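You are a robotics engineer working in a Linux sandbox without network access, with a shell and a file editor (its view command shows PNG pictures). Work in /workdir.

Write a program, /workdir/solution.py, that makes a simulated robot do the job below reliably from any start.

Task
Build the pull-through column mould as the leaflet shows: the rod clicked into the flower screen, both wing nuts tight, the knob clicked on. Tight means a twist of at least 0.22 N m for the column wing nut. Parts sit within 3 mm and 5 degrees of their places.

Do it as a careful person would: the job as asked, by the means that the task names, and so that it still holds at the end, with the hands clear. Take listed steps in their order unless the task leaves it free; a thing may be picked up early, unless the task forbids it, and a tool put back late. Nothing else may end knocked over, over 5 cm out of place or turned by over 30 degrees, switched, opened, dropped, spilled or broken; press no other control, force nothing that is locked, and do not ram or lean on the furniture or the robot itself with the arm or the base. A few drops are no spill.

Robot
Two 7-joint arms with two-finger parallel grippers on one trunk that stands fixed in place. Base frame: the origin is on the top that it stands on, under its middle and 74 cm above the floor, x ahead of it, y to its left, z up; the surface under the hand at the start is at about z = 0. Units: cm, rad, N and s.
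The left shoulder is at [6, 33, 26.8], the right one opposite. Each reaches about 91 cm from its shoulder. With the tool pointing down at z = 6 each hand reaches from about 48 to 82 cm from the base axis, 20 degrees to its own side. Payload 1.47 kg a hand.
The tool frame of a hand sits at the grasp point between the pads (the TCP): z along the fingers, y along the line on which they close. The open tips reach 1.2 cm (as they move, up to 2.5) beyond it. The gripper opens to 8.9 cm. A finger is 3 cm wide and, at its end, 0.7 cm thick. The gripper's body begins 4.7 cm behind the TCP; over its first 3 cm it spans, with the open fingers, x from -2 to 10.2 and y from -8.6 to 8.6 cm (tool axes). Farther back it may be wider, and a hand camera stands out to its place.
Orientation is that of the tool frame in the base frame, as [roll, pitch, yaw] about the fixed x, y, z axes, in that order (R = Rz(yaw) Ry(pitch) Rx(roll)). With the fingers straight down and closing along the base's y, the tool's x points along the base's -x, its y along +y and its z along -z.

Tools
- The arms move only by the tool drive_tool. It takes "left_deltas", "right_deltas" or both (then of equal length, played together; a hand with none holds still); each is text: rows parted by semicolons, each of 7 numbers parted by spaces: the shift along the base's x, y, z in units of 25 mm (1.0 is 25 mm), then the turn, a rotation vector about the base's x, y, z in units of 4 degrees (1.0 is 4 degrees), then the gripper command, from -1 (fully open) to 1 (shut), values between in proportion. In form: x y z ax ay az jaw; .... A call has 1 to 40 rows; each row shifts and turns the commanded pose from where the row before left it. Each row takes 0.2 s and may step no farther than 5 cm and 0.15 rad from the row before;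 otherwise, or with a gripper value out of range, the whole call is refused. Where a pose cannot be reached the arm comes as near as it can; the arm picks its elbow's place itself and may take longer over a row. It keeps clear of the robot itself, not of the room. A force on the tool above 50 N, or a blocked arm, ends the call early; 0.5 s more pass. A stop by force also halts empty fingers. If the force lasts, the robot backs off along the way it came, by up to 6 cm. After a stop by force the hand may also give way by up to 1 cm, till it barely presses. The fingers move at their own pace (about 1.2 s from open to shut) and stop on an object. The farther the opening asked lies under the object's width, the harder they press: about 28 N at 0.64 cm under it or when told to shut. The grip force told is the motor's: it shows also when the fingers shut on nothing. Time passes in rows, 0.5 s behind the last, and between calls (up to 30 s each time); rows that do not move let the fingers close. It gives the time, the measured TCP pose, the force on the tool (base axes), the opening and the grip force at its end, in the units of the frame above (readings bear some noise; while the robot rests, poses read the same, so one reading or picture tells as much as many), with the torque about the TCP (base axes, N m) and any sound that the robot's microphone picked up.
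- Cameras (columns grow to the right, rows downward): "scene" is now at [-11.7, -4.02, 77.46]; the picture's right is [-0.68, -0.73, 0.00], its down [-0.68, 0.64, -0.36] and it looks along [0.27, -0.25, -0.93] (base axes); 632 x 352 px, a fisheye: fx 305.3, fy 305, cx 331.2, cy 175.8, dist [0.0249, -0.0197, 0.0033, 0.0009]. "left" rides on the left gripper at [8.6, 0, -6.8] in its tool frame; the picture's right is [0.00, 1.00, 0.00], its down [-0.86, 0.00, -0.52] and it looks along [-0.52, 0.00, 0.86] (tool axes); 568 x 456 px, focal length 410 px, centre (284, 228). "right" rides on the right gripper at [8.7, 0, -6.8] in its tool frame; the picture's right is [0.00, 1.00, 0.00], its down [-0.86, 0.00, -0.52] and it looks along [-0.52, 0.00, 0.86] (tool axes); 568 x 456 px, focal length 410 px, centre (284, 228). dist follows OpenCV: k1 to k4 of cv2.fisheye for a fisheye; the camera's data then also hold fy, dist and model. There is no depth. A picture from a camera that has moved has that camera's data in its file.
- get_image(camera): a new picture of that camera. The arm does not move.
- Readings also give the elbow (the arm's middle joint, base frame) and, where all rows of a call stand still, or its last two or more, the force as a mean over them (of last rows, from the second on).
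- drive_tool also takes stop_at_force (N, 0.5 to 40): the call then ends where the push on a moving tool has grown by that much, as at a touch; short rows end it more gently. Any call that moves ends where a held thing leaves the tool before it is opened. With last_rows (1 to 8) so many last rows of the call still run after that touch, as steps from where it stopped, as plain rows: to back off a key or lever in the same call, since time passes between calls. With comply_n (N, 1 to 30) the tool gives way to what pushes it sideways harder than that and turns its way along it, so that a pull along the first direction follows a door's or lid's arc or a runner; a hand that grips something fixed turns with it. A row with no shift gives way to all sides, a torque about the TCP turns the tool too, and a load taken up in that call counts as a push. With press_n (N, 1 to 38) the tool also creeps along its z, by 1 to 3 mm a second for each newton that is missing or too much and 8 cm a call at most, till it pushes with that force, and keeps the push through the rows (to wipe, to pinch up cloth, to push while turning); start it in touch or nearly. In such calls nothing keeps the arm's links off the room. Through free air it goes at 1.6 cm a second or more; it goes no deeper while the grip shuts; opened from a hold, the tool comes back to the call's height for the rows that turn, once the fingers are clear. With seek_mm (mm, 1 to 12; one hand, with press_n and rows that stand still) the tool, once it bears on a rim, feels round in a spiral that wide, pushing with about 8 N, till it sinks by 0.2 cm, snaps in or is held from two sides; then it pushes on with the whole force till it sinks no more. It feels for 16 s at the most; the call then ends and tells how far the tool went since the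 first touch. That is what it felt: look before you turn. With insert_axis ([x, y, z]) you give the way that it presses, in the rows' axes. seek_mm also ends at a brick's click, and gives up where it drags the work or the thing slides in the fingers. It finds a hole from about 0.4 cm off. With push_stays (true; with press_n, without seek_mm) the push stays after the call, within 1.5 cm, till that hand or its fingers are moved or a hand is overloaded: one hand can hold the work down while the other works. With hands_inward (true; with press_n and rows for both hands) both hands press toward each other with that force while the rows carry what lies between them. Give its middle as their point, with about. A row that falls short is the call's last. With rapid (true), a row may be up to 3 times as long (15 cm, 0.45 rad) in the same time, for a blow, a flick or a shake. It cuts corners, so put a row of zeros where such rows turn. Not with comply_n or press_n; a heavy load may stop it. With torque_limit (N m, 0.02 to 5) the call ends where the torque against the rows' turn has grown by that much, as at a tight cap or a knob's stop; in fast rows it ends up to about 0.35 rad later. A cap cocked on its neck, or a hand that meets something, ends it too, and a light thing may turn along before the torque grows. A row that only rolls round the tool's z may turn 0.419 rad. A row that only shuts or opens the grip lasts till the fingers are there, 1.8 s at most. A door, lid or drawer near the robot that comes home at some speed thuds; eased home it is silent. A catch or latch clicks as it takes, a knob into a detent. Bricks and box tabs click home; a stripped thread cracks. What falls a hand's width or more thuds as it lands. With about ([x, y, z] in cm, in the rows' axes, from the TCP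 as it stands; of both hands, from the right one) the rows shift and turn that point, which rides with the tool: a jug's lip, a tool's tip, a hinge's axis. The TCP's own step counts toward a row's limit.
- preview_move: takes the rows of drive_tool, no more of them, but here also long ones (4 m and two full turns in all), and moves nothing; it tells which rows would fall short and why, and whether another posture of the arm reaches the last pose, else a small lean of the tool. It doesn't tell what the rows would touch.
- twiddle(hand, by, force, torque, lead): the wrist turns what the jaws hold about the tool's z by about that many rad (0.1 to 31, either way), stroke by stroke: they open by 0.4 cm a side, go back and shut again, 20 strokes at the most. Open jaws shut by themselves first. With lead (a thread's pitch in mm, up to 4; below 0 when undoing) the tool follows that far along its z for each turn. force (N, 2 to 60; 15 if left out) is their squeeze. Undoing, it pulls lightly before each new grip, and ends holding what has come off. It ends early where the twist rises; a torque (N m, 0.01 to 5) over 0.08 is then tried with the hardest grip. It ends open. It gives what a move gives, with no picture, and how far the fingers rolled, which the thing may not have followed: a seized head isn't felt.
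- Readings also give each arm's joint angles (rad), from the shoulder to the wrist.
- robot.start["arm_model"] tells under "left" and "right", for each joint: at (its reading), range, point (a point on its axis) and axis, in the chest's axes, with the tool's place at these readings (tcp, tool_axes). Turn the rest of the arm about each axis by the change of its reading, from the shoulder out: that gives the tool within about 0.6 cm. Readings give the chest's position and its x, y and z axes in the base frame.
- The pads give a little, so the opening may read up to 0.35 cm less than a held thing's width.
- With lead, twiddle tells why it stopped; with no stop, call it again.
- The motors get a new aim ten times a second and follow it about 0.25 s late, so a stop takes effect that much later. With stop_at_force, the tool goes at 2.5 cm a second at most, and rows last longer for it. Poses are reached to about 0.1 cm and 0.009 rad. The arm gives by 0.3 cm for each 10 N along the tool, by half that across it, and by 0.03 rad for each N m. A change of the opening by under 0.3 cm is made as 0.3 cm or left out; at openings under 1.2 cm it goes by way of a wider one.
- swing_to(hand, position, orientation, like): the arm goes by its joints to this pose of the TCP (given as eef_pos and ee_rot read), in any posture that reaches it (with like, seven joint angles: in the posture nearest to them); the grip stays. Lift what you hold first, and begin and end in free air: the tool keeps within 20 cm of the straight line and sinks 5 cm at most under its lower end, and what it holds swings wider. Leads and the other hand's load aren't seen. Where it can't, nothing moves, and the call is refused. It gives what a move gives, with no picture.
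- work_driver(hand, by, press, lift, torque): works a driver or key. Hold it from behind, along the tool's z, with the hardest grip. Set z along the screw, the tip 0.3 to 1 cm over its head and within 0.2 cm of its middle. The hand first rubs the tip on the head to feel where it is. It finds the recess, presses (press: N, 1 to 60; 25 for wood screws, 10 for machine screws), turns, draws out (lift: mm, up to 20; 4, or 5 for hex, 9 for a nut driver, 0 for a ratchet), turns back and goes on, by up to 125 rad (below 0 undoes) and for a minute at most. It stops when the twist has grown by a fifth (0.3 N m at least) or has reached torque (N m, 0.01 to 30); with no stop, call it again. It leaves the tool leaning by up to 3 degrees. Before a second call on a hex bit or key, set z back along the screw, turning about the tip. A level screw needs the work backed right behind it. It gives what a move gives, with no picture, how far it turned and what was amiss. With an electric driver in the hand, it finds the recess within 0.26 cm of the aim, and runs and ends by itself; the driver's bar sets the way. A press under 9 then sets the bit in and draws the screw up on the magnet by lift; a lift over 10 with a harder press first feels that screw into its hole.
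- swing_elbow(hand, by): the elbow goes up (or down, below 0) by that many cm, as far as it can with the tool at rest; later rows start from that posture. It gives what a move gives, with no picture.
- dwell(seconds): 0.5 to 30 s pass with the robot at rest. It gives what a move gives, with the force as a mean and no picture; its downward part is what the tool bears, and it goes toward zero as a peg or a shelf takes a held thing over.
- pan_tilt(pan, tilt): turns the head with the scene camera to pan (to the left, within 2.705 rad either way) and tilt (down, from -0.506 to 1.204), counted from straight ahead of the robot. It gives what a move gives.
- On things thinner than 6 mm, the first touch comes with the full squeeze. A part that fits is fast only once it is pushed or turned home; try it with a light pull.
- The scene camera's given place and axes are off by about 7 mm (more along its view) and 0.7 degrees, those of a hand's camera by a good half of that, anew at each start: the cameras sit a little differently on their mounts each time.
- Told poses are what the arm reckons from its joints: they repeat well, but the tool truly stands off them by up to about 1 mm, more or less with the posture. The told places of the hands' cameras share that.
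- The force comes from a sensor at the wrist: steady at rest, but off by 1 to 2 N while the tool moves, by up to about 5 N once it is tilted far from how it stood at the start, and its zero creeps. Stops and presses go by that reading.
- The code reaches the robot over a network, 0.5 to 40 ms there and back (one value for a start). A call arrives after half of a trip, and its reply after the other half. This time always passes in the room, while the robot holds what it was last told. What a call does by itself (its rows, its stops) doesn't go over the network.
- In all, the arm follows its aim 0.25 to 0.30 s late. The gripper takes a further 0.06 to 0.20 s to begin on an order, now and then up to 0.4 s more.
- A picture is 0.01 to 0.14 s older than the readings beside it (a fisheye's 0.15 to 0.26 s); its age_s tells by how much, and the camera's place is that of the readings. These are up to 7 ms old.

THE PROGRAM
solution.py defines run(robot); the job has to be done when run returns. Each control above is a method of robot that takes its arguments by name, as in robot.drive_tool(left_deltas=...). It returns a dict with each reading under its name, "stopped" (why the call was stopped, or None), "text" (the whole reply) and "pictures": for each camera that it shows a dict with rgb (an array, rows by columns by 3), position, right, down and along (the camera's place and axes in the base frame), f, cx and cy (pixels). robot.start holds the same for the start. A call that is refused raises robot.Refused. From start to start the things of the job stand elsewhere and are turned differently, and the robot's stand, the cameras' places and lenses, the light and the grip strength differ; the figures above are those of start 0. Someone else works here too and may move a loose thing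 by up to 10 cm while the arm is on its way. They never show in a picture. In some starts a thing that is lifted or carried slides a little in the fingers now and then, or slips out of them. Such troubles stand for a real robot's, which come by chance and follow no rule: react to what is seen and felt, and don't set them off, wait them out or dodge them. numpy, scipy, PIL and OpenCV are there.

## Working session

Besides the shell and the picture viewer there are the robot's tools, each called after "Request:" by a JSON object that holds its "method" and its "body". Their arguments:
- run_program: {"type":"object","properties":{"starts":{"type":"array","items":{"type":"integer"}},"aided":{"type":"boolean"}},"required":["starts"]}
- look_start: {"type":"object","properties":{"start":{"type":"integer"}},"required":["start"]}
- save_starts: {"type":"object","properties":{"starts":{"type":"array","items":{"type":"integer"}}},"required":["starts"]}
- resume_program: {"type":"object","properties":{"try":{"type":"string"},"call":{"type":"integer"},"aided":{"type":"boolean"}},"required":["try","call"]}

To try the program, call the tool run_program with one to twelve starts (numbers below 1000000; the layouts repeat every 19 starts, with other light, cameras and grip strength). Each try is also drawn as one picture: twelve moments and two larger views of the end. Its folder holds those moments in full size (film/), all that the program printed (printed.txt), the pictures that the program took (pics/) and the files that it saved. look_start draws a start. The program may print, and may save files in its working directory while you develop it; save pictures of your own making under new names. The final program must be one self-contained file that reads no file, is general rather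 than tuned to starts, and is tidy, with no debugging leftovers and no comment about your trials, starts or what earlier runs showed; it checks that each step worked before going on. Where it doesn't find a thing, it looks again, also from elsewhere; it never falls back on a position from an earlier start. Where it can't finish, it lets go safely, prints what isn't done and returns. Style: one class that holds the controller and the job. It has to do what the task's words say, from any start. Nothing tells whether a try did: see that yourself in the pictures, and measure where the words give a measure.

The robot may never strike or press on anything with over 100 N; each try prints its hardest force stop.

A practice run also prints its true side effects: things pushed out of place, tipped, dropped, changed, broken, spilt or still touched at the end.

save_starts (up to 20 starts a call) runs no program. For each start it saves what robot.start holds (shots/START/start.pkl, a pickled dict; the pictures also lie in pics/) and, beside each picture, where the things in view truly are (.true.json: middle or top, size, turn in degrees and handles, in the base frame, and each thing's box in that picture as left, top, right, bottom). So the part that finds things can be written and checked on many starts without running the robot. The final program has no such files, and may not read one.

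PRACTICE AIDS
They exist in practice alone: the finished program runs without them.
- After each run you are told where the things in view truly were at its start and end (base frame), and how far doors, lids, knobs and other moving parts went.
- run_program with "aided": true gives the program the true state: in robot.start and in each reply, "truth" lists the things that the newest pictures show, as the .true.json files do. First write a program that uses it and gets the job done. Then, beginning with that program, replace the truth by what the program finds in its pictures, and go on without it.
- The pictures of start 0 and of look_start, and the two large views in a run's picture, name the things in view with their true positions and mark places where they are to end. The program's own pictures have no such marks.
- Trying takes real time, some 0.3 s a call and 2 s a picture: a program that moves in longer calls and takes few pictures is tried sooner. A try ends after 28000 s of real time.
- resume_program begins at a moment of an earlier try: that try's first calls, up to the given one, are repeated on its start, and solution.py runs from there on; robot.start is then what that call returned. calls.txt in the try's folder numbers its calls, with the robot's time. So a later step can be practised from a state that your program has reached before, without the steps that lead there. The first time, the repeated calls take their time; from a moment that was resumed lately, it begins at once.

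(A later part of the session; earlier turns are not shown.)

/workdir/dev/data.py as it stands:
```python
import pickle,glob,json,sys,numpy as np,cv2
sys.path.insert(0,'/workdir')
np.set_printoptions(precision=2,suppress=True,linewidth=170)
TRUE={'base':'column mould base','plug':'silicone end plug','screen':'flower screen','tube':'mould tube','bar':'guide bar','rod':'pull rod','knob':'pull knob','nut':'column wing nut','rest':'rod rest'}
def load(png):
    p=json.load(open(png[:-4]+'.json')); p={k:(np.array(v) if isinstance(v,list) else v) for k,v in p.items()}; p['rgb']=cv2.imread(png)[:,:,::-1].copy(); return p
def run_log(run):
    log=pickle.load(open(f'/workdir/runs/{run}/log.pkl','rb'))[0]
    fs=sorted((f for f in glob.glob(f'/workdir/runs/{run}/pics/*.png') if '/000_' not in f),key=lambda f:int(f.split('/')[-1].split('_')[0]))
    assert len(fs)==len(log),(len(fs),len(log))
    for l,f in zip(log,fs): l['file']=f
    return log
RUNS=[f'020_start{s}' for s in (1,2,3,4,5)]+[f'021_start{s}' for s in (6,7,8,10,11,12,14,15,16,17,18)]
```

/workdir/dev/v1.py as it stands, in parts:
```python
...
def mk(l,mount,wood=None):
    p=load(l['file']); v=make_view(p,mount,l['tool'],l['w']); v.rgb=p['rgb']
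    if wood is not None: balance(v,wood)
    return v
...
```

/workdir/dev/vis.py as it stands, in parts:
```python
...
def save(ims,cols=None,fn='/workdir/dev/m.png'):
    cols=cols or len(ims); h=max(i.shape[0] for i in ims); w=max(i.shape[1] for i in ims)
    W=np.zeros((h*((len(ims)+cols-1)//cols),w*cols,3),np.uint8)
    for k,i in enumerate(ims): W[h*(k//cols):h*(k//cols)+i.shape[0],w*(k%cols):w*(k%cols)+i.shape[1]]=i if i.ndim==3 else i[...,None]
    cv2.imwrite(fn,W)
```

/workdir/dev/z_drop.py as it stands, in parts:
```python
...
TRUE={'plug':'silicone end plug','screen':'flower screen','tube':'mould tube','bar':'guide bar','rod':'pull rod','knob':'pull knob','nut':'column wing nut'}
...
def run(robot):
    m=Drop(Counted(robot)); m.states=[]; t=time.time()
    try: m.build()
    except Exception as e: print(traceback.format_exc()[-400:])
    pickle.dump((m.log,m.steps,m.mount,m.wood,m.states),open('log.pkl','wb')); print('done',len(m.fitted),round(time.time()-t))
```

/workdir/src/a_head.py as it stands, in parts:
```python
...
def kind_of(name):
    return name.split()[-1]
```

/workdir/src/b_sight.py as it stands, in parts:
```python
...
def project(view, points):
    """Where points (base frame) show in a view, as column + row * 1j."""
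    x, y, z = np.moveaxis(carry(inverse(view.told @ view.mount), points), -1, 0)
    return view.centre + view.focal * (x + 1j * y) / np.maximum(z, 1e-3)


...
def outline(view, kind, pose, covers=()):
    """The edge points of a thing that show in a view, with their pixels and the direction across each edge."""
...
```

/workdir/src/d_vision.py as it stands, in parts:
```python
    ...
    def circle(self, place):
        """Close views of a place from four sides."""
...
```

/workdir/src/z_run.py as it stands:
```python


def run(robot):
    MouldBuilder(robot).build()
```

Request:
{"method": "run_program", "body": {"starts": [19,20,24,26,31,34,36,37], "aided": true}}

```text
start 19: the program ran to its end; ended at 572 s after 376 calls; force stops 0; side effects: none; picture: runs/023_start19/film.png
truly, at the start (base frame, cm): column mould base middle [38.9, -21.6, 8.5], turned -66.0 degrees; silicone end plug middle [14.7, -19.4, 1.0], turned 129.0 degrees; flower screen middle [24.1, -10.0, 1.1], turned 160.0 degrees; mould tube middle [38.2, 9.7, 6.0], turned -138.0 degrees; guide bar middle [39.7, -39.1, 0.6], turned -5.0 degrees; pull rod middle [38.5, -3.7, 9.0], turned -62.0 degrees; pull knob middle [50.2, -24.6, 1.4], turned -151.0 degrees; column wing nut middle [28.5, -40.4, 1.0], turned -168.0 degrees; rod rest middle [38.5, -3.7, 1.8], turned -62.0 degrees; column mould leaflet middle [63.2, -25.2, 13.3], turned -90.0 degrees; letter k block middle [23.3, 16.5, 1.2], turned 90.0 degrees; letter e block middle [29.8, 22.0, 1.2], turned -90.0 degrees; letter o block middle [23.3, 22.0, 1.2], turned -90.0 degrees; soap stamp leaflet middle [56.7, 33.5, 13.3], turned -90.0 degrees
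truly, at the end (base frame, cm): column mould base middle [38.9, -21.6, 8.5], turned -66.0 degrees; silicone end plug middle [39.1, -19.9, 2.9], turned -168.0 degrees; flower screen middle [27.6, -12.5, 1.1], turned 132.0 degrees; mould tube middle [52.5, 2.1, 2.9], turned -100.0 degrees; guide bar middle [42.9, -39.5, 0.6], turned -5.0 degrees; pull rod middle [32.6, -12.6, 0.4], turned -48.0 degrees; pull knob middle [51.2, -22.1, 1.4], turned -104.0 degrees; column wing nut middle [51.7, -33.1, 0.8], turned 126.0 degrees; column wing nut middle [23.3, -25.4, 0.8], turned 81.0 degrees; rod rest middle [38.4, -3.7, 1.8], turned -62.0 degrees; column mould leaflet middle [63.2, -25.2, 13.3], turned -90.0 degrees; letter k block middle [23.3, 16.5, 1.2], turned 90.0 degrees; holder arm middle [35.3, 73.3, 0.7], turned -180.0 degrees; blender stand base middle [36.8, 94.8, 1.5], turned -90.0 degrees; letter e block middle [29.8, 22.0, 1.2], turned -90.0 degrees
tube moved 13 z 2.9 tilt 90; plug moved 6 z 2.9 tilt 0; screen moved 1 z 1.1 tilt 0; knob moved 3 z 1.4 tilt 0; first nut moved 24 z 0.8 tilt 90; second nut moved 7 z 0.8 tilt 90; bar moved 3 z 0.6 tilt 0; rod moved 9 z 0.4 tilt 90; done 0 597

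start 20: the program ran to its end; ended at 597 s after 395 calls; force stops 0; side effects: st e tipped; st i tipped; st e was pushed out of place; st i was pushed out of place; picture: runs/023_start20/film.png
truly, at the start (base frame, cm): column mould base middle [36.6, -22.2, 8.5], turned -94.0 degrees; silicone end plug middle [12.0, -19.5, 1.0], turned 147.0 degrees; flower screen middle [48.6, -20.4, 1.1], turned -41.0 degrees; mould tube middle [31.7, 10.9, 6.0], turned 99.0 degrees; guide bar middle [47.1, -43.4, 0.6], turned 178.0 degrees; pull rod middle [33.2, -3.1, 9.0], turned -92.0 degrees; pull knob middle [47.6, -13.2, 1.4], turned -4.0 degrees; rod rest middle [33.2, -3.1, 1.8], turned -92.0 degrees; column mould leaflet middle [65.1, -14.3, 13.3], turned -90.0 degrees; letter i block middle [29.8, 16.5, 1.2], turned -90.0 degrees; letter k block middle [23.3, 16.5, 1.2], turned 90.0 degrees; letter e block middle [29.8, 22.0, 1.2], turned -90.0 degrees; letter o block middle [23.3, 22.0, 1.2], turned -90.0 degrees
truly, at the end (base frame, cm): column mould base middle [36.6, -22.2, 8.5], turned -94.0 degrees; silicone end plug middle [35.0, -31.4, 2.0], turned 171.0 degrees; flower screen middle [48.8, -15.8, 1.1], turned -128.0 degrees; mould tube middle [43.5, 21.9, 2.9], turned 16.0 degrees; guide bar middle [33.3, -39.0, 0.6], turned 168.0 degrees; pull rod middle [40.4, -1.4, 0.4], turned -36.0 degrees; pull knob middle [46.9, -10.8, 1.3], turned -16.0 degrees; column wing nut middle [31.1, 0.4, 0.8], turned 17.0 degrees; rod rest middle [33.2, -3.1, 1.8], turned -92.0 degrees; letter i block middle [29.8, 14.9, 0.5], turned 90.0 degrees; column mould leaflet middle [65.1, -14.3, 13.3], turned -90.0 degrees; letter k block middle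 [23.3, 16.5, 1.2], turned 90.0 degrees; letter o block middle [23.3, 22.0, 1.2], turned -90.0 degrees; letter e block middle [29.2, 25.5, 0.7], turned -127.0 degrees; soap stamp leaflet middle [56.7, 33.5, 13.3], turned -90.0 degrees; blender stand base middle [36.8, 94.7, 1.5], turned -90.0 degrees
tube moved 21 z 2.9 tilt 90; plug moved 18 z 2.0 tilt 20; screen moved 1 z 1.1 tilt 0; knob moved 3 z 1.3 tilt 89; first nut moved 4 z 0.8 tilt 90; second nut moved 12 z 0.8 tilt 90; bar moved 14 z 0.6 tilt 180; rod moved 9 z 0.4 tilt 90; done 0 621

start 24: the program ran to its end; ended at 720 s after 557 calls; force stops 0; side effects: none; picture: runs/023_start24/film.png
truly, at the start (base frame, cm): column mould base middle [39.8, -26.9, 8.5], turned 3.0 degrees; silicone end plug middle [22.5, 0.1, 1.0], turned 57.0 degrees; flower screen middle [39.7, -14.7, 1.1], turned 140.0 degrees; mould tube middle [40.8, 9.3, 6.0], turned 36.0 degrees; guide bar middle [17.0, -16.7, 0.6], turned 141.0 degrees; pull rod middle [37.8, -0.6, 9.0], turned -76.0 degrees; pull knob middle [43.9, -37.4, 1.4], turned -139.0 degrees; column wing nut middle [50.3, -11.8, 1.0], turned 150.0 degrees; column wing nut middle [32.8, -38.9, 1.0], turned 23.0 degrees; rod rest middle [37.8, -0.6, 1.8], turned -76.0 degrees; column mould leaflet middle [64.9, -22.1, 13.3], turned -90.0 degrees
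truly, at the end (base frame, cm): column mould base middle [39.8, -26.9, 8.5], turned 3.0 degrees; silicone end plug middle [15.3, 13.1, 1.0], turned 89.0 degrees; flower screen middle [28.3, -7.6, 1.1], turned -74.0 degrees; mould tube middle [40.9, -26.3, 4.7], turned -23.0 degrees; guide bar middle [23.8, -8.3, 0.6], turned 72.0 degrees; pull rod middle [45.1, -8.0, 0.4], turned -51.0 degrees; pull knob middle [51.9, -41.6, 1.3], turned -45.0 degrees; column wing nut middle [33.6, 0.3, 1.0], turned 144.0 degrees; column wing nut middle [25.1, -41.4, 1.0], turned 36.0 degrees; rod rest middle [37.8, -0.6, 1.8], turned -76.0 degrees; column mould leaflet middle [64.9, -22.1, 13.3], turned -90.0 degrees
tube moved 9 z 4.7 tilt 90; plug the plug slipped out of the fingers
screen could not get hold of the screen
knob moved 14 z 1.3 tilt 87; first nut moved 21 z 1.0 tilt 0; second nut moved 10 z 1.0 tilt 0; bar moved 9 z 0.6 tilt 180; rod moved 10 z 0.4 tilt 90; done 0 745

start 26: the program ran to its end; ended at 572 s after 386 calls; force stops 0; side effects: none; picture: runs/023_start26/film.png
truly, at the start (base frame, cm): column mould base middle [40.3, -19.6, 8.5], turned 38.0 degrees; silicone end plug middle [16.4, -7.9, 1.0], turned 84.0 degrees; flower screen middle [43.9, 7.5, 1.1], turned -50.0 degrees; mould tube middle [34.5, -2.4, 6.0], turned -20.0 degrees; guide bar middle [24.1, -38.1, 0.6], turned -31.0 degrees; pull rod middle [42.6, -5.5, 9.0], turned -91.0 degrees; pull knob middle [34.1, -33.4, 1.4], turned 84.0 degrees; column wing nut middle [45.7, -34.8, 1.0], turned 149.0 degrees; rod rest middle [42.6, -5.5, 1.8], turned -91.0 degrees; column mould leaflet middle [64.3, -17.8, 13.3], turned -90.0 degrees; letter k block middle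 [23.3, 16.5, 1.2], turned 90.0 degrees; letter e block middle [29.8, 22.0, 1.2], turned -90.0 degrees; letter o block middle [23.3, 22.0, 1.2], turned -90.0 degrees; soap stamp leaflet middle [56.7, 33.5, 13.3], turned -90.0 degrees
truly, at the end (base frame, cm): column mould base middle [40.3, -19.6, 8.5], turned 38.0 degrees; silicone end plug middle [45.8, 2.6, 1.0], turned -163.0 degrees; flower screen middle [43.5, -12.8, 2.5], turned -54.0 degrees; mould tube middle [22.8, -7.7, 2.9], turned 8.0 degrees; guide bar middle [23.5, -43.8, 0.6], turned -15.0 degrees; pull rod middle [34.7, -8.9, 2.2], turned -63.0 degrees; pull knob middle [42.4, -15.4, 3.0], turned -154.0 degrees; column wing nut middle [27.9, -18.6, 1.0], turned 20.0 degrees; column wing nut middle [24.5, -46.1, 1.0], turned 171.0 degrees; rod rest middle [42.7, -5.6, 1.8], turned -91.0 degrees; column mould leaflet middle [64.3, -17.8, 13.3], turned -90.0 degrees; letter k block middle [23.3, 16.5, 1.2], turned 90.0 degrees; letter e block middle [29.8, 22.0, 1.2], turned -90.0 degrees; holder arm middle [35.3, 73.3, 0.7], turned -180.0 degrees; letter o block middle [23.3, 22.0, 1.2], turned -90.0 degrees; blender stand base middle [36.8, 94.8, 1.5], turned -90.0 degrees
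tube moved 17 z 2.9 tilt 90; plug moved 17 z 1.0 tilt 0; screen moved 1 z 2.5 tilt 0; knob moved 17 z 3.0 tilt 111; first nut moved 2 z 1.0 tilt 0; second nut moved 23 z 1.0 tilt 0; bar moved 6 z 0.6 tilt 0; rod moved 9 z 2.2 tilt 103; done 0 610

start 31: the program ran to its end; ended at 532 s after 361 calls; force stops 0; side effects: none; picture: runs/023_start31/film.png
truly, at the start (base frame, cm): column mould base middle [37.2, -27.3, 8.5], turned -141.0 degrees; silicone end plug middle [18.6, -14.2, 1.0], turned 10.0 degrees; flower screen middle [20.2, 4.7, 1.1], turned -68.0 degrees; mould tube middle [43.5, -3.3, 6.0], turned 85.0 degrees; guide bar middle [21.9, -28.1, 0.6], turned -78.0 degrees; pull rod middle [33.8, -10.0, 9.0], turned -116.0 degrees; pull knob middle [45.4, -14.9, 1.4], turned 163.0 degrees; column wing nut middle [37.8, -43.8, 1.0], turned 51.0 degrees; rod rest middle [33.8, -10.0, 1.8], turned -116.0 degrees; column mould leaflet middle [64.2, -20.8, 13.3], turned -88.0 degrees; letter i block middle [29.8, 16.5, 1.2], turned -90.0 degrees; letter e block middle [29.8, 22.0, 1.2], turned -90.0 degrees; letter k block middle [23.3, 16.5, 1.2], turned 90.0 degrees; soap stamp leaflet middle [56.7, 33.5, 13.3], turned -90.0 degrees; letter o block middle [23.3, 22.0, 1.2], turned -90.0 degrees
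truly, at the end (base frame, cm): column mould base middle [37.2, -27.3, 8.5], turned -141.0 degrees; silicone end plug middle [13.2, -7.2, 1.0], turned -143.0 degrees; flower screen middle [29.2, -1.9, 1.1], turned -62.0 degrees; mould tube middle [32.9, -17.8, 2.9], turned 146.0 degrees; guide bar middle [29.8, -25.6, 1.9], turned -1.0 degrees; pull rod middle [43.2, -24.2, 2.0], turned 37.0 degrees; pull knob middle [42.1, -13.3, 1.3], turned 63.0 degrees; column wing nut middle [43.1, -48.1, 0.8], turned 101.0 degrees; column wing nut middle [36.8, -46.3, 1.0], turned -45.0 degrees; column mould leaflet middle [64.2, -20.8, 13.3], turned -88.0 degrees; rod rest middle [33.8, -10.0, 1.8], turned -116.0 degrees; blender stand base middle [36.8, 94.8, 1.5], turned -90.0 degrees
tube moved 17 z 2.9 tilt 90; plug moved 15 z 1.0 tilt 0; screen moved 1 z 1.1 tilt 0; knob moved 8 z 1.3 tilt 89; first nut moved 17 z 0.8 tilt 90; second nut moved 10 z 1.0 tilt 0; bar moved 1 z 2.1 tilt 166; rod moved 6 z 2.0 tilt 85; done 0 569

start 34: the program ran to its end; ended at 517 s after 341 calls; force stops 0; side effects: st i tipped; cm knob on the floor; st i was pushed out of place; picture: runs/023_start34/film.png
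truly, at the start (base frame, cm): column mould base middle [38.0, -18.7, 8.5], turned -82.0 degrees; silicone end plug middle [23.6, 4.6, 1.0], turned 120.0 degrees; flower screen middle [44.2, 5.2, 1.1], turned -6.0 degrees; mould tube middle [35.0, 2.4, 6.0], turned -127.0 degrees; guide bar middle [23.1, -14.9, 0.6], turned -87.0 degrees; pull rod middle [44.5, -4.2, 9.0], turned -72.0 degrees; pull knob middle [43.1, -48.2, 1.4], turned 60.0 degrees; column wing nut middle [48.0, -32.3, 1.0], turned 96.0 degrees; rod rest middle [44.5, -4.2, 1.8], turned -72.0 degrees; column mould leaflet middle [63.6, -23.0, 13.3], turned -86.0 degrees; letter e block middle [29.8, 22.0, 1.2], turned -90.0 degrees; letter k block middle [23.3, 16.5, 1.2], turned 90.0 degrees; soap stamp leaflet middle [56.7, 33.5, 13.3], turned -90.0 degrees; letter o block middle [23.3, 22.0, 1.2], turned -90.0 degrees
truly, at the end (base frame, cm): column mould base middle [38.0, -18.7, 8.5], turned -82.0 degrees; silicone end plug middle [38.1, -1.1, 1.0], turned -27.0 degrees; flower screen middle [43.5, -8.4, 1.4], turned -29.0 degrees; mould tube middle [34.9, 14.0, 2.8], turned -97.0 degrees; guide bar middle [23.0, -12.9, 0.6], turned -84.0 degrees; pull rod middle [37.0, -16.1, 2.3], turned -64.0 degrees; column wing nut middle [37.5, -36.7, 1.0], turned -171.0 degrees; column wing nut middle [42.5, -23.4, 2.2], turned -68.0 degrees; rod rest middle [44.5, -4.2, 1.8], turned -72.0 degrees; column mould leaflet middle [63.6, -23.0, 13.3], turned -86.0 degrees; blender stand base middle [36.8, 94.8, 1.5], turned -90.0 degrees
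tube moved 5 z 2.9 tilt 90; plug moved 10 z 1.0 tilt 170; screen moved 1 z 1.4 tilt 7; knob moved 31 z -72.7 tilt 89; first nut moved 11 z 1.0 tilt 0; second nut moved 10 z 2.2 tilt 90; bar moved 2 z 0.6 tilt 0; rod moved 5 z 2.3 tilt 90; done 0 530

start 36: the program ran to its end; ended at 548 s after 371 calls; force stops 0; side effects: none; picture: runs/023_start36/film.png
truly, at the start (base frame, cm): column mould base middle [43.8, -33.6, 8.5], turned -79.0 degrees; silicone end plug middle [35.6, 7.2, 1.0], turned 145.0 degrees; flower screen middle [47.8, -3.2, 1.1], turned -160.0 degrees; mould tube middle [28.9, -5.2, 6.0], turned -137.0 degrees; guide bar middle [27.8, -22.2, 0.6], turned 177.0 degrees; pull rod middle [41.4, -12.5, 9.0], turned -80.0 degrees; pull knob middle [14.6, -24.5, 1.4], turned 73.0 degrees; column wing nut middle [31.5, -31.3, 1.0], turned -3.0 degrees; rod rest middle [41.4, -12.5, 1.8], turned -80.0 degrees; column mould leaflet middle [64.2, -20.0, 13.3], turned -90.0 degrees; letter i block middle [29.8, 16.5, 1.2], turned -90.0 degrees; letter e block middle [29.8, 22.0, 1.2], turned -90.0 degrees; letter k block middle [23.3, 16.5, 1.2], turned 90.0 degrees; soap stamp leaflet middle [56.7, 33.5, 13.3], turned -90.0 degrees; letter o block middle [23.3, 22.0, 1.2], turned -90.0 degrees
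truly, at the end (base frame, cm): column mould base middle [43.8, -33.6, 8.5], turned -79.0 degrees; silicone end plug middle [46.0, -13.1, 1.0], turned 86.0 degrees; flower screen middle [48.3, -23.6, 1.3], turned -142.0 degrees; mould tube middle [51.9, -12.7, 2.9], turned 180.0 degrees; guide bar middle [40.2, -29.5, 2.3], turned 123.0 degrees; pull rod middle [15.6, -6.1, 0.4], turned -26.0 degrees; pull knob middle [8.6, -18.1, 1.3], turned -34.0 degrees; column wing nut middle [37.6, -32.8, 1.0], turned 144.0 degrees; column wing nut middle [22.7, -34.1, 1.0], turned -112.0 degrees; letter k block middle [23.3, 16.5, 1.2], turned 90.0 degrees; rod rest middle [41.2, -12.4, 1.8], turned -79.0 degrees; letter i block middle [29.8, 16.5, 1.2], turned -90.0 degrees; letter o block middle [23.3, 22.0, 1.2], turned -90.0 degrees; letter e block middle [29.8, 22.0, 1.2], turned -90.0 degrees; blender stand base middle [36.8, 94.7, 1.5], turned -90.0 degrees
tube moved 12 z 2.9 tilt 90; plug moved 1 z 1.0 tilt 171; screen moved 8 z 1.3 tilt 131; knob moved 19 z 1.3 tilt 87; first nut moved 19 z 1.0 tilt 180; second nut moved 6 z 1.0 tilt 75; bar moved 2 z 2.3 tilt 5; rod moved 26 z 0.4 tilt 90; done 0 559

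start 37: the program ran to its end; ended at 765 s after 568 calls; force stops 0; side effects: none; picture: runs/023_start37/film.png
truly, at the start (base frame, cm): column mould base middle [15.3, 1.2, 8.5], turned 3.0 degrees; silicone end plug middle [16.7, -15.0, 1.0], turned -30.0 degrees; flower screen middle [13.5, 11.3, 1.1], turned 156.0 degrees; mould tube middle [39.4, 6.6, 6.0], turned -106.0 degrees; guide bar middle [35.3, -32.2, 0.6], turned -159.0 degrees; pull rod middle [28.3, -8.8, 9.0], turned -79.0 degrees; pull knob middle [14.7, -24.0, 1.4], turned 90.0 degrees; column wing nut middle [41.5, -21.0, 1.0], turned -48.0 degrees; column mould leaflet middle [57.4, -15.5, 13.3], turned -93.0 degrees; rod rest middle [28.3, -8.8, 1.8], turned -79.0 degrees
truly, at the end (base frame, cm): column mould base middle [15.3, 1.2, 8.5], turned 3.0 degrees; silicone end plug middle [38.9, -5.1, 1.0], turned -60.0 degrees; flower screen middle [6.6, 17.0, 1.3], turned -19.0 degrees; mould tube middle [22.8, 0.2, 7.4], turned -45.0 degrees; guide bar middle [28.1, -13.7, 1.1], turned 130.0 degrees; pull rod middle [30.1, 0.5, 0.4], turned -41.0 degrees; pull knob middle [23.4, -29.6, 1.3], turned 24.0 degrees; column wing nut middle [39.8, -16.9, 0.8], turned 105.0 degrees; column wing nut middle [21.7, -21.7, 0.8], turned -152.0 degrees; rod rest middle [28.3, -8.8, 1.8], turned -79.0 degrees; column mould leaflet middle [57.4, -15.5, 13.3], turned -93.0 degrees; letter k block middle [18.3, 26.5, 1.2], turned 90.0 degrees; letter e block middle [24.8, 32.0, 1.2], turned -90.0 degrees; letter o block middle [18.3, 32.0, 1.2], turned -90.0 degrees; oats dose jar middle [39.8, 71.5, 2.8], turned -90.0 degrees
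tube moved 4 z 7.4 tilt 0; plug could not get hold of the plug
screen moved 9 z 1.3 tilt 131; knob moved 10 z 1.3 tilt 87; first nut moved 7 z 0.8 tilt 90; second nut moved 12 z 0.8 tilt 90; bar moved 3 z 1.1 tilt 90; rod moved 8 z 0.4 tilt 90; done 0 760
```

```bash
cd /workdir/dev && cat >> v1.py <<'E'
def new_log(run):
    log,steps,mount,wood,states=pickle.load(open(f'/workdir/runs/{run}/log.pkl','rb'))
    for l in log: l['file']=f"/workdir/runs/{run}/pics/{l['call']:03d}_{l['hand']}.png"
    return log,steps,mount,wood,states
def drops():
    for r in sorted(glob.glob('/workdir/runs/023*')):
        r=r.split('/')[-1]; log,steps,mount,wood,states=new_log(r)
        for name in dict.fromkeys(l['drop'] for l in log if 'drop' in l):
            L=[l for l in log if l.get('drop')==name]; k=kind_of(name)
            c=[o for l in L[2:] for o in l['truth'] if o['name']==TRUE[k]]
            if not c: continue
            o=min(c,key=lambda o:np.linalg.norm(o['centre'][:2]-L[2]['tool'][:2,3]))
            if o['centre'][2]>0: yield SimpleNamespace(run=r,name=name,kind=k,L=L,o=o,state=pickle.loads(states[-1][2]),views=lambda L=L,mount=mount,wood=wood:[mk(l,mount['right'],wood['right']) for l in L])
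def crop(v,p,half,size=230,text='',items=()):
    z=project(v,np.array(p)); k=size/2/half; u,w=z.real,z.imag
    im=cv2.warpAffine(np.clip(v.rgb[...,::-1]*1.2,0,255).astype(np.uint8),np.array([[-k,0,size/2+u*k],[0,-k,size/2+w*k]]),(size,size),flags=cv2.INTER_CUBIC)
    for kind,pose in items:
        for z in outline(v,kind,pose,v.covers)[1]: cv2.circle(im,(int((size/2-(z.real-u)*k)*16),int((size/2-(z.imag-w)*k)*16)),6,(0,255,255),-1,cv2.LINE_AA,4)
    cv2.putText(im,text,(3,12),0,.4,(255,255,0),1,cv2.LINE_AA); return im
E
ls ../runs/023_start19/pics | head -5; python3 - <<'E'
from v1 import *
ims=[]
for d in sorted(drops(),key=lambda d:d.kind):
    if d.o['tilt']>3 and (d.run[-2:] in ('34','36','37','26') or d.kind=='rod'):
        v=d.views()[2]; ims.append(crop(v,d.o['centre'],{'rod':130,'bar':120,'tube':130,'plug':60}.get(d.kind,45),text=f"{d.run[-2:]} {d.o['tilt']}"))
save(ims,8)
E
```

```text
000_left.json
000_left.png
000_right.json
000_right.png
000_scene.jsonTraceback (most recent call last):
  File "<stdin>", line 5, in <module>
  File "/workdir/dev/v1.py", line 37, in <lambda>
    if o['centre'][2]>0: yield SimpleNamespace(run=r,name=name,kind=k,L=L,o=o,state=pickle.loads(states[-1][2]),views=lambda L=L,mount=mount,wood=wood:[mk(l,mount['right'],wood['right']) for l in L])
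                                                                                                                                                        ~~^^^^^^^^^^^^^^^^^^^^^^^^^^^^^^^^
  File "/workdir/dev/v1.py", line 12, in mk
    p=load(l['file']); v=make_view(p,mount,l['tool'],l['w']); v.rgb=p['rgb']
  File "/workdir/dev/data.py", line 6, in load
    p=json.load(open(png[:-4]+'.json')); p={k:(np.array(v) if isinstance(v,list) else v) for k,v in p.items()}; p['rgb']=cv2.imread(png)[:,:,::-1].copy(); return p
                ~~~~^^^^^^^^^^^^^^^^^^
FileNotFoundError: [Errno 2] No such file or directory: '/workdir/runs/023_start36/pics/314_right.json'
```

View /workdir/dev/m.png

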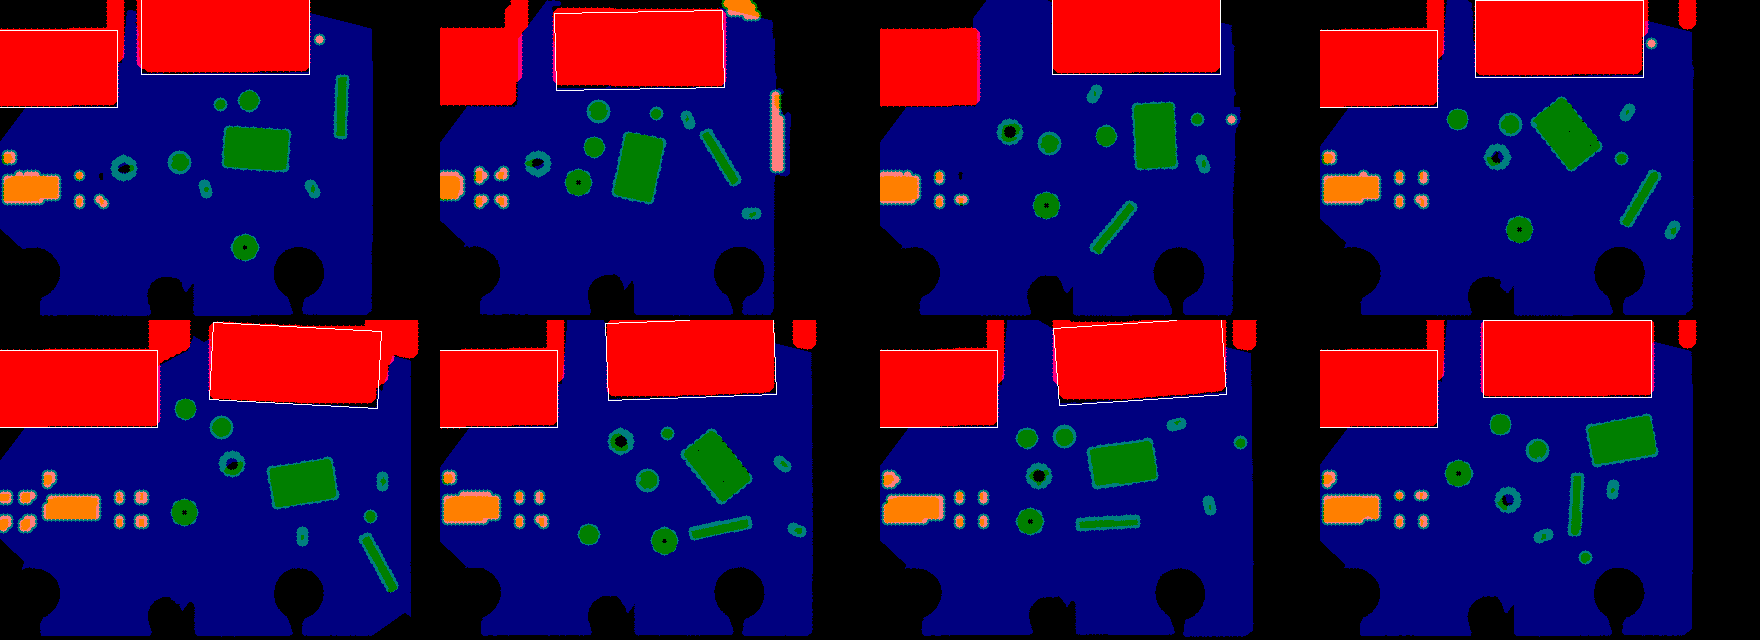

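```bash
cd /workdir/dev && head -12 ../runs/023_start36/calls.txt | cut -c1-100; tail -2 ../runs/023_start36/calls.txt | cut -c1-100; python3 - <<'E'
s=open('v1.py').read()
s=s.replace('''    for l in log: l['file']=f"/workdir/runs/{run}/pics/{l['call']:03d}_{l['hand']}.png"''','''    fs=sorted((f for f in glob.glob(f'/workdir/runs/{run}/pics/*.png') if '/000_' not in f),key=lambda f:int(f.split('/')[-1].split('_')[0]))
    assert len(fs)==len(log),(len(fs),len(log))
    for l,f in zip(log,fs): l['file']=f''')
open('v1.py','w').write(s)
from v1 import *
ims=[]
for d in sorted(drops(),key=lambda d:d.kind):
    if d.o['tilt']>3 and (d.run[-2:] in ('34','36','37','26') or d.kind=='rod'):
        v=d.views()[2]; ims.append(crop(v,d.o['centre'],{'rod':130,'bar':120,'tube':130,'plug':60}.get(d.kind,45),text=f"{d.run[-2:]} {d.o['tilt']}"))
save(ims,8)
E
```

```text
1 1.4 s drive_tool
2 4.8 s swing_to
3 6.8 s swing_to
4 10.4 s swing_to
5 15.0 s drive_tool
6 15.7 s drive_tool
7 15.7 s get_image
8 18.1 s drive_tool
9 18.9 s drive_tool
10 18.9 s get_image
11 21.8 s drive_tool
12 22.6 s drive_tool
370 548.4 s drive_tool
371 548.4 s get_image
```

View /workdir/dev/m.png

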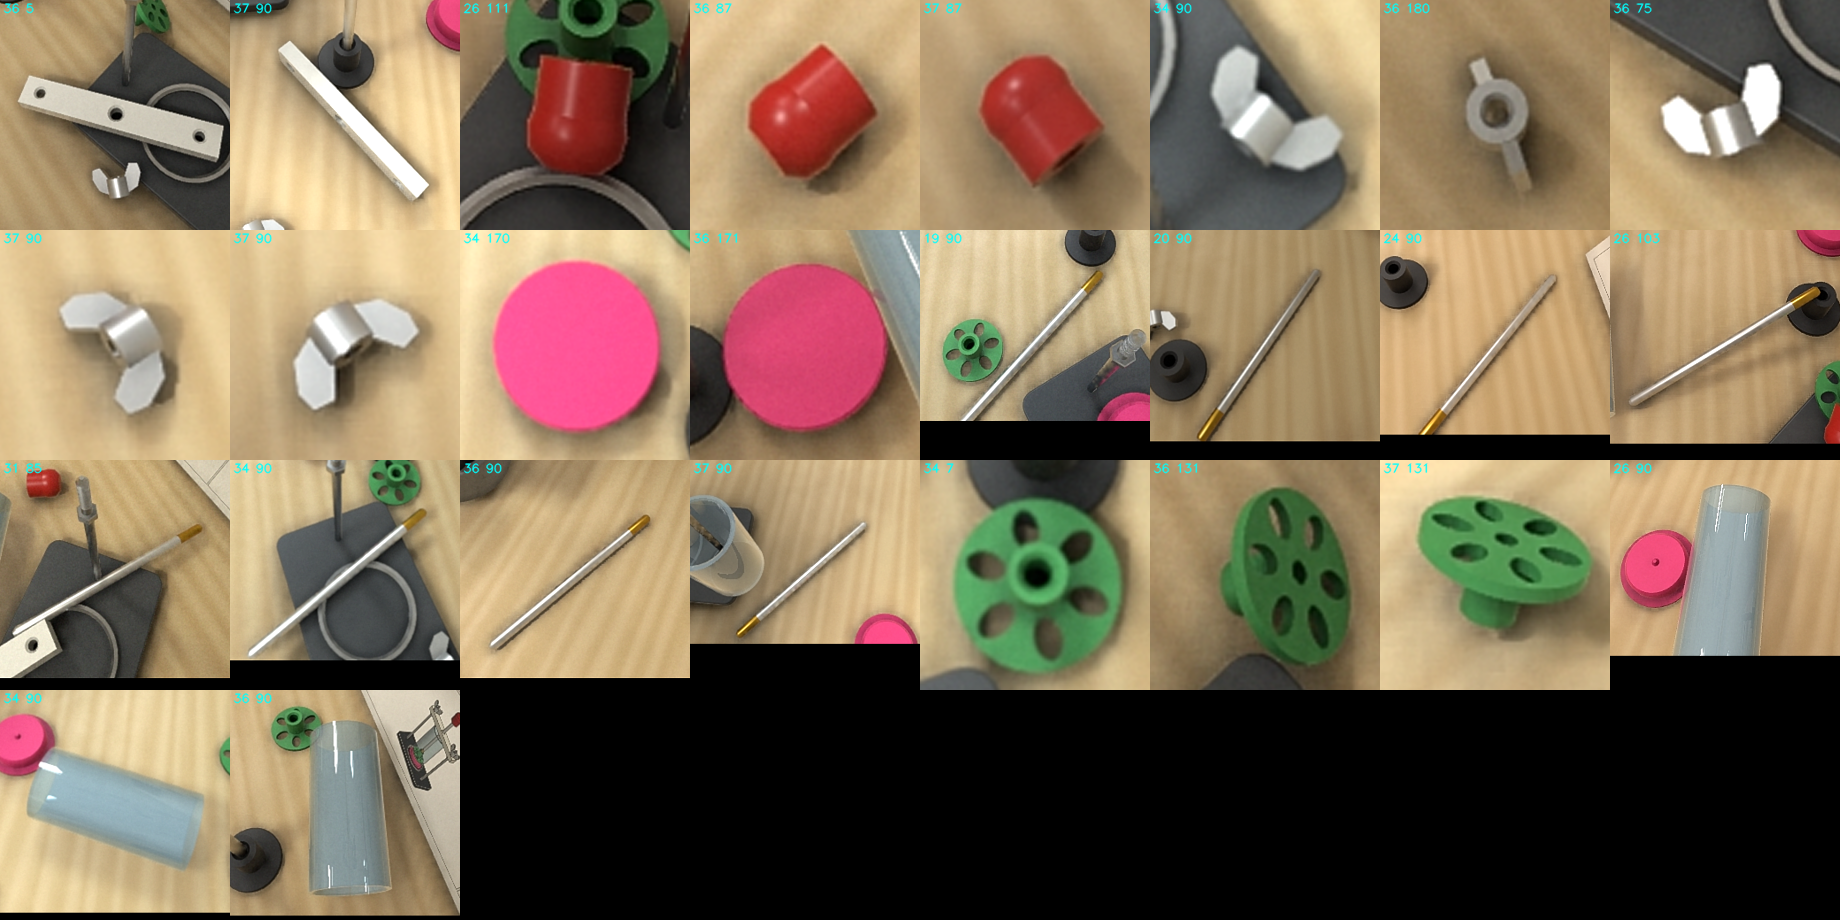

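```bash
cd /workdir && ls src dev && wc -l src/* && cat dev/build.sh && cat src/a_head.py
```

```text
dev:
build.sh
data.py
e1.py
fake.py
layouts.py
lib0.py
m.png
meas.py
mont.py
plan.py
rep.py
rep2.py
slips.py
steps.py
t1.py
t10.py
t11.py
t12.py
t2.py
t3.py
t4.py
t5.py
t6.py
t7.py
t8.py
t9.py
tune.py
v0.py
v1.py
vis.py
z_aided.py
z_drop.py
z_log.py

src:
a_head.py
b_shapes.py
b_sight.py
c_motion.py
d_vision.py
e_job.py
z_run.py
  215 src/a_head.py
   60 src/b_shapes.py
  245 src/b_sight.py
  238 src/c_motion.py
  186 src/d_vision.py
  357 src/e_job.py
    4 src/z_run.py
 1305 total
#!/bin/bash
cd /workdir; cat src/[a-y]_*.py ${1:-src/z_run.py} > solution.py; python3 -m py_compile solution.py
"""Builds the pull-through column mould in the order of its leaflet.

Lengths are in cm, forces in N, torques in N m and angles in degrees unless a name says otherwise.
A pose is a 4 x 4 matrix in the base frame. A part's frame sits in the middle of its foot, with z up
and x along its length.
"""
from itertools import product
from types import SimpleNamespace

import cv2
import numpy as np
from scipy import ndimage
from scipy.spatial import ConvexHull
from scipy.spatial.transform import Rotation

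HANDS = ("right", "left")
PARK_BEARING = {"right": -145.0, "left": 80.0}
WRIST_SPAN = (10.6, 63.5)     # least and greatest distance from a shoulder to its wrist
MAX_ROLL = 150.0              # of the last joint, with a reserve
FULL_OPENING = 8.9
TOOL_DOWN = np.diag([-1.0, 1.0, -1.0])

FAINT_EDGE = 0.035            # change of brightness or colour from one pixel to the next
CELL = 0.25                   # of the maps of the table
TABLE = np.stack(np.meshgrid(np.arange(-6, 74, CELL), np.arange(-68, 42, CELL), [0.0], indexing="ij"), -1)[:, :, 0]

SURVEY = ((24, -51), (43, -42), (28, -21), (43, -13), (39, 11), (20, 7))

# level: height at which a thing is mapped; low and high: its brightness, warmth and magenta against wood;
# afar and close: the least score at which it counts as seen from above and from close by;
# turn: how far its turn may be misjudged at first (0 where it is round).
LOOKS = {kind: SimpleNamespace(**dict(zip(("level", "low", "high", "afar", "close", "turn"), row))) for kind, *row in (
    ("base", 1.2, (-9, -9, -0.1), (-0.25, -0.2, 0.2), 0.25, 0.25, 10),
    ("plug", 1.0, (-9, -0.2, 0.4), (9, 0.48, 9), 0.35, 0.38, 0),
    ("screen", 0.4, (-9, -9, -9), (9, 0.0, -0.17), 0.33, 0.42, 0),
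    ("knob", 1.5, (-9, 0.42, 0.25), (9, 9, 9), 0.24, 0.40, 0),
    ("bar", 1.0, (-0.5, -9, -0.05), (9, -0.19, 0.15), 0.38, 0.36, 10),
    ("rest", 0.4, (-9, -9, -0.1), (-0.5, -0.15, 0.2), 0.31, 0.35, 0),
    ("rod", 0.4, (-1.2, -9, -0.1), (9, 0.1, 0.15), 0.15, 0.30, 0),
    ("tube", 6.0, (-0.8, -0.5, -0.08), (0.5, 0.15, 0.08), 0.16, 0.20, 0),
    ("nut", 1.2, (-1.2, -9, -0.05), (9, -0.13, 0.15), 0.15, 0.40, 90))}

LEAFLET_FOOT = 9.65           # from the front edge of a standing leaflet to its ridge
LEAFLET_TOP = 26.5
POST_SPACING = 6.0            # from the middle of the base
POST_TOP = 17.0
NUT_HOME = 15.0               # the top of the guide bar
NUT_TORQUE = 0.34             # the job asks for 0.22

# width: between the fingers; opening and squeeze: asked of the gripper round it and on it;
# tip: height of the fingertips over its foot; foot: height of the foot where it waits;
# seat: height of the foot in the mould; entry: where it first meets the mould;
# over: from where it is lowered straight down.
PARTS = {
    "plug": SimpleNamespace(radius=3.1, height=2.05, width=4.9, opening=7.0, squeeze=3.9,
                            tip=0.7, foot=0.0, seat=1.4, entry=1.9, over=14.5),
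    "screen": SimpleNamespace(radius=2.4, height=2.2, width=1.6, opening=3.6, squeeze=0.0,
                              tip=0.7, foot=0.0, seat=3.1, entry=3.5, over=14.5),
    "rod": SimpleNamespace(radius=0.4, height=17.0, width=0.8, opening=3.2, squeeze=0.0,
                           tip=13.4, foot=0.5, seat=3.9, entry=5.3, over=6.8),
    "tube": SimpleNamespace(radius=2.9, height=12.0, width=5.8, opening=7.6, squeeze=4.8,
                            tip=9.0, foot=0.0, seat=1.8, entry=3.5, over=22.3),
    "bar": SimpleNamespace(radius=1.1, height=1.2, width=2.2, opening=4.0, squeeze=0.0,
                           tip=0.25, foot=0.0, seat=13.8, entry=20.8, over=22.3),
    "nut": SimpleNamespace(radius=1.9, height=2.0, width=1.6, opening=3.6, squeeze=0.0,
                           tip=0.25, foot=0.0, seat=15.6, entry=17.0, over=18.5),
    "knob": SimpleNamespace(radius=1.35, height=2.8, width=2.7, opening=4.6, squeeze=0.0,
                            tip=0.5, foot=0.0, seat=19.5, entry=20.8, over=22.3),
}
TUBE_LEANS = (-25, 25, -35)   # so that the top of the rod passes the palm
STEPS = ("plug", "screen", "rod", "tube", "bar", "first nut", "second nut", "knob")


def rotation(vector_rad):
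    return Rotation.from_rotvec(vector_rad).as_matrix()


def turn_between(a, b):
    """The rotation vector (rad, base axes) that takes the axes of pose a to those of pose b."""
    return Rotation.from_matrix(b[:3, :3] @ a[:3, :3].T).as_rotvec()


def about_z(angle):
    c, s = np.cos(np.radians(angle)), np.sin(np.radians(angle))
    return np.array([[c, -s, 0.0], [s, c, 0.0], [0.0, 0.0, 1.0]])


def about_y(angle):
    c, s = np.cos(np.radians(angle)), np.sin(np.radians(angle))
    return np.array([[c, 0.0, s], [0.0, 1.0, 0.0], [-s, 0.0, c]])


def frame(position=(0.0, 0.0, 0.0), axes=np.eye(3)):
    pose = np.eye(4)
    pose[:3, :3], pose[:3, 3] = axes, position
    return pose


def upright(x, y, z=0.0, yaw=0.0):
    return frame((x, y, z), about_z(yaw))


def inverse(pose):
    return frame(-pose[:3, :3].T @ pose[:3, 3], pose[:3, :3].T)


def carry(pose, points):
    return np.asarray(points) @ pose[:3, :3].T + pose[:3, 3]


def shifted(pose, x=0.0, y=0.0, z=0.0):
    return frame((x, y, z)) @ pose


def spun(pose, angle):
    """The pose turned about the vertical through its own origin."""
    return frame(pose[:3, 3], about_z(angle) @ pose[:3, :3])


def unit(vectors):
    return vectors / (np.linalg.norm(vectors, axis=-1, keepdims=True) + 1e-12)


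def wrap(angle, period=360.0):
    return (angle + period / 2) % period - period / 2


def bearing(vector):
    return np.degrees(np.arctan2(vector[1], vector[0]))


def apart(a, b):
    """The distance between two poses as seen from above."""
    return np.linalg.norm(a[:2, 3] - b[:2, 3])


def tool_axes(heading, lean=0.0):
    """Fingers down with the camera looking towards heading; a lean swings the tips that way too."""
    return about_z(heading) @ about_y(-lean) @ TOOL_DOWN


def tip_reach(opening):
    """How far the fingertips stand beyond the TCP: they swing on links."""
    return np.sqrt(4.2 ** 2 - (opening / 2 - 1.4) ** 2) - 1.7


def ramp(a, b, step=3.0, turn_rad=0.13):
    """Evenly spaced poses from just after a up to b."""
    shift, turn = b[:3, 3] - a[:3, 3], turn_between(a, b)
    count = int(max(1, np.ceil(np.linalg.norm(shift) / step), np.ceil(np.linalg.norm(turn) / turn_rad)))
    return [frame(a[:3, 3] + shift * t, rotation(turn * t) @ a[:3, :3]) for t in np.arange(1, count + 1) / count]


def hand_boxes(opening):
    """The hand as boxes in the tool frame, mirrored in y: x, y and z limits and a corner radius."""
    y, tip = opening / 2, tip_reach(opening)
    return np.array([
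        (-1.5, 1.5, y, y + 0.75, tip - 1.3, tip, 0.0),
        (-1.55, 1.55, y, y + 1.35, tip - 3.8, tip - 1.3, 0.0),
        (-1.55, 1.55, y, y + 2.3, tip - 5.4, tip - 3.8, 0.3),
        (-1.4, 1.4, y, y + 3.3, tip - 6.5, tip - 5.4, 0.6),
        (-0.8, 0.8, y, min(y + 5.0, 8.6), tip - 9.3, tip - 6.5, 0.2),
        (-2.1, 2.1, -5.2, 5.2, -7.7, -4.6, 0.5),
        (-3.4, 3.4, -5.0, 5.0, -12.0, -7.7, 2.2),
        (-3.75, 3.75, -4.6, 4.6, -15.0, -12.0, 3.0),
        (-3.9, 3.9, -3.9, 3.9, -28.0, -15.0, 3.8),
        (-1.1, 1.1, -5.4, 5.4, -17.7, -15.5, 0.0),
        (-5.8, -3.0, -1.7, 1.7, -12.2, -7.7, 0.0),
        (3.0, 8.0, -0.5, 0.5, -13.0, -9.0, 0.0),
        (7.1, 10.9, -1.5, 1.5, -10.3, -6.5, 0.0)])


def clearance(pose, opening, balls):
    """The least gap between the hand at pose and the balls (rows of x, y, z and radius)."""
    boxes = hand_boxes(opening)
    points = carry(inverse(pose), balls[:, :3])
    points[:, 1] = np.abs(points[:, 1])
    near = np.hypot(points[:, 0], points[:, 1]) < 16.0 + balls[:, 3]
    if not near.any():
        return 5.0
    low, high, corner = boxes[:, 0:6:2], boxes[:, 1:6:2], boxes[:, 6]
    outside = np.maximum(low - points[near, None], points[near, None] - high)
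    flat = outside[..., :2] + corner[:, None]
    across = np.linalg.norm(np.maximum(flat, 0), axis=-1) + np.minimum(flat.max(-1), 0) - corner
    along = outside[..., 2]
    gaps = np.hypot(np.maximum(across, 0), np.maximum(along, 0)) + np.minimum(np.maximum(across, along), 0)
    return min(5.0, (gaps.min(1) - balls[near, 3]).min())


def body_balls(kind):
    """Balls that fill a thing, in its own frame."""
    if kind == "base":
        balls = [(x, y, 0.7, 1.0) for x in np.linspace(-7, 7, 8) for y in np.linspace(-4, 4, 5)]
        for x in (-POST_SPACING, POST_SPACING):
            balls += [(x, 0, z, 0.3) for z in np.arange(2.7, POST_TOP)] + [(x, 0, 13.4, 0.6)]
    elif kind == "tube":
        balls = [(*about_z(a)[:2, 0] * 2.4, z, 0.6) for a in range(0, 360, 30) for z in np.linspace(0.5, 11.5, 7)]
    elif kind == "rod":
        balls = [(0, 0, z, 0.4) for z in np.linspace(0.4, 16.6, 18)]
    elif kind == "rest":
        balls = [(0, 0, 0, 2.4), (0, 0, 2.6, 1.1)]
    elif kind == "bar":
        balls = [(x, y, 0.6, 0.65) for x in np.linspace(-6.8, 6.8, 13) for y in (-0.5, 0.5)]
    elif kind == "nut":
        balls = [(x, 0, 1.0, 1.0) for x in (-1, 0, 1)]
    else:
        part = PARTS[kind]
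        size = min(part.height / 2, part.radius)
        balls = [(*about_z(a)[:2, 0] * (part.radius - size), part.height / 2, size) for a in range(0, 360, 45)]
    return np.array(balls, float)


def kind_of(name):
    return name.split()[-1]
```

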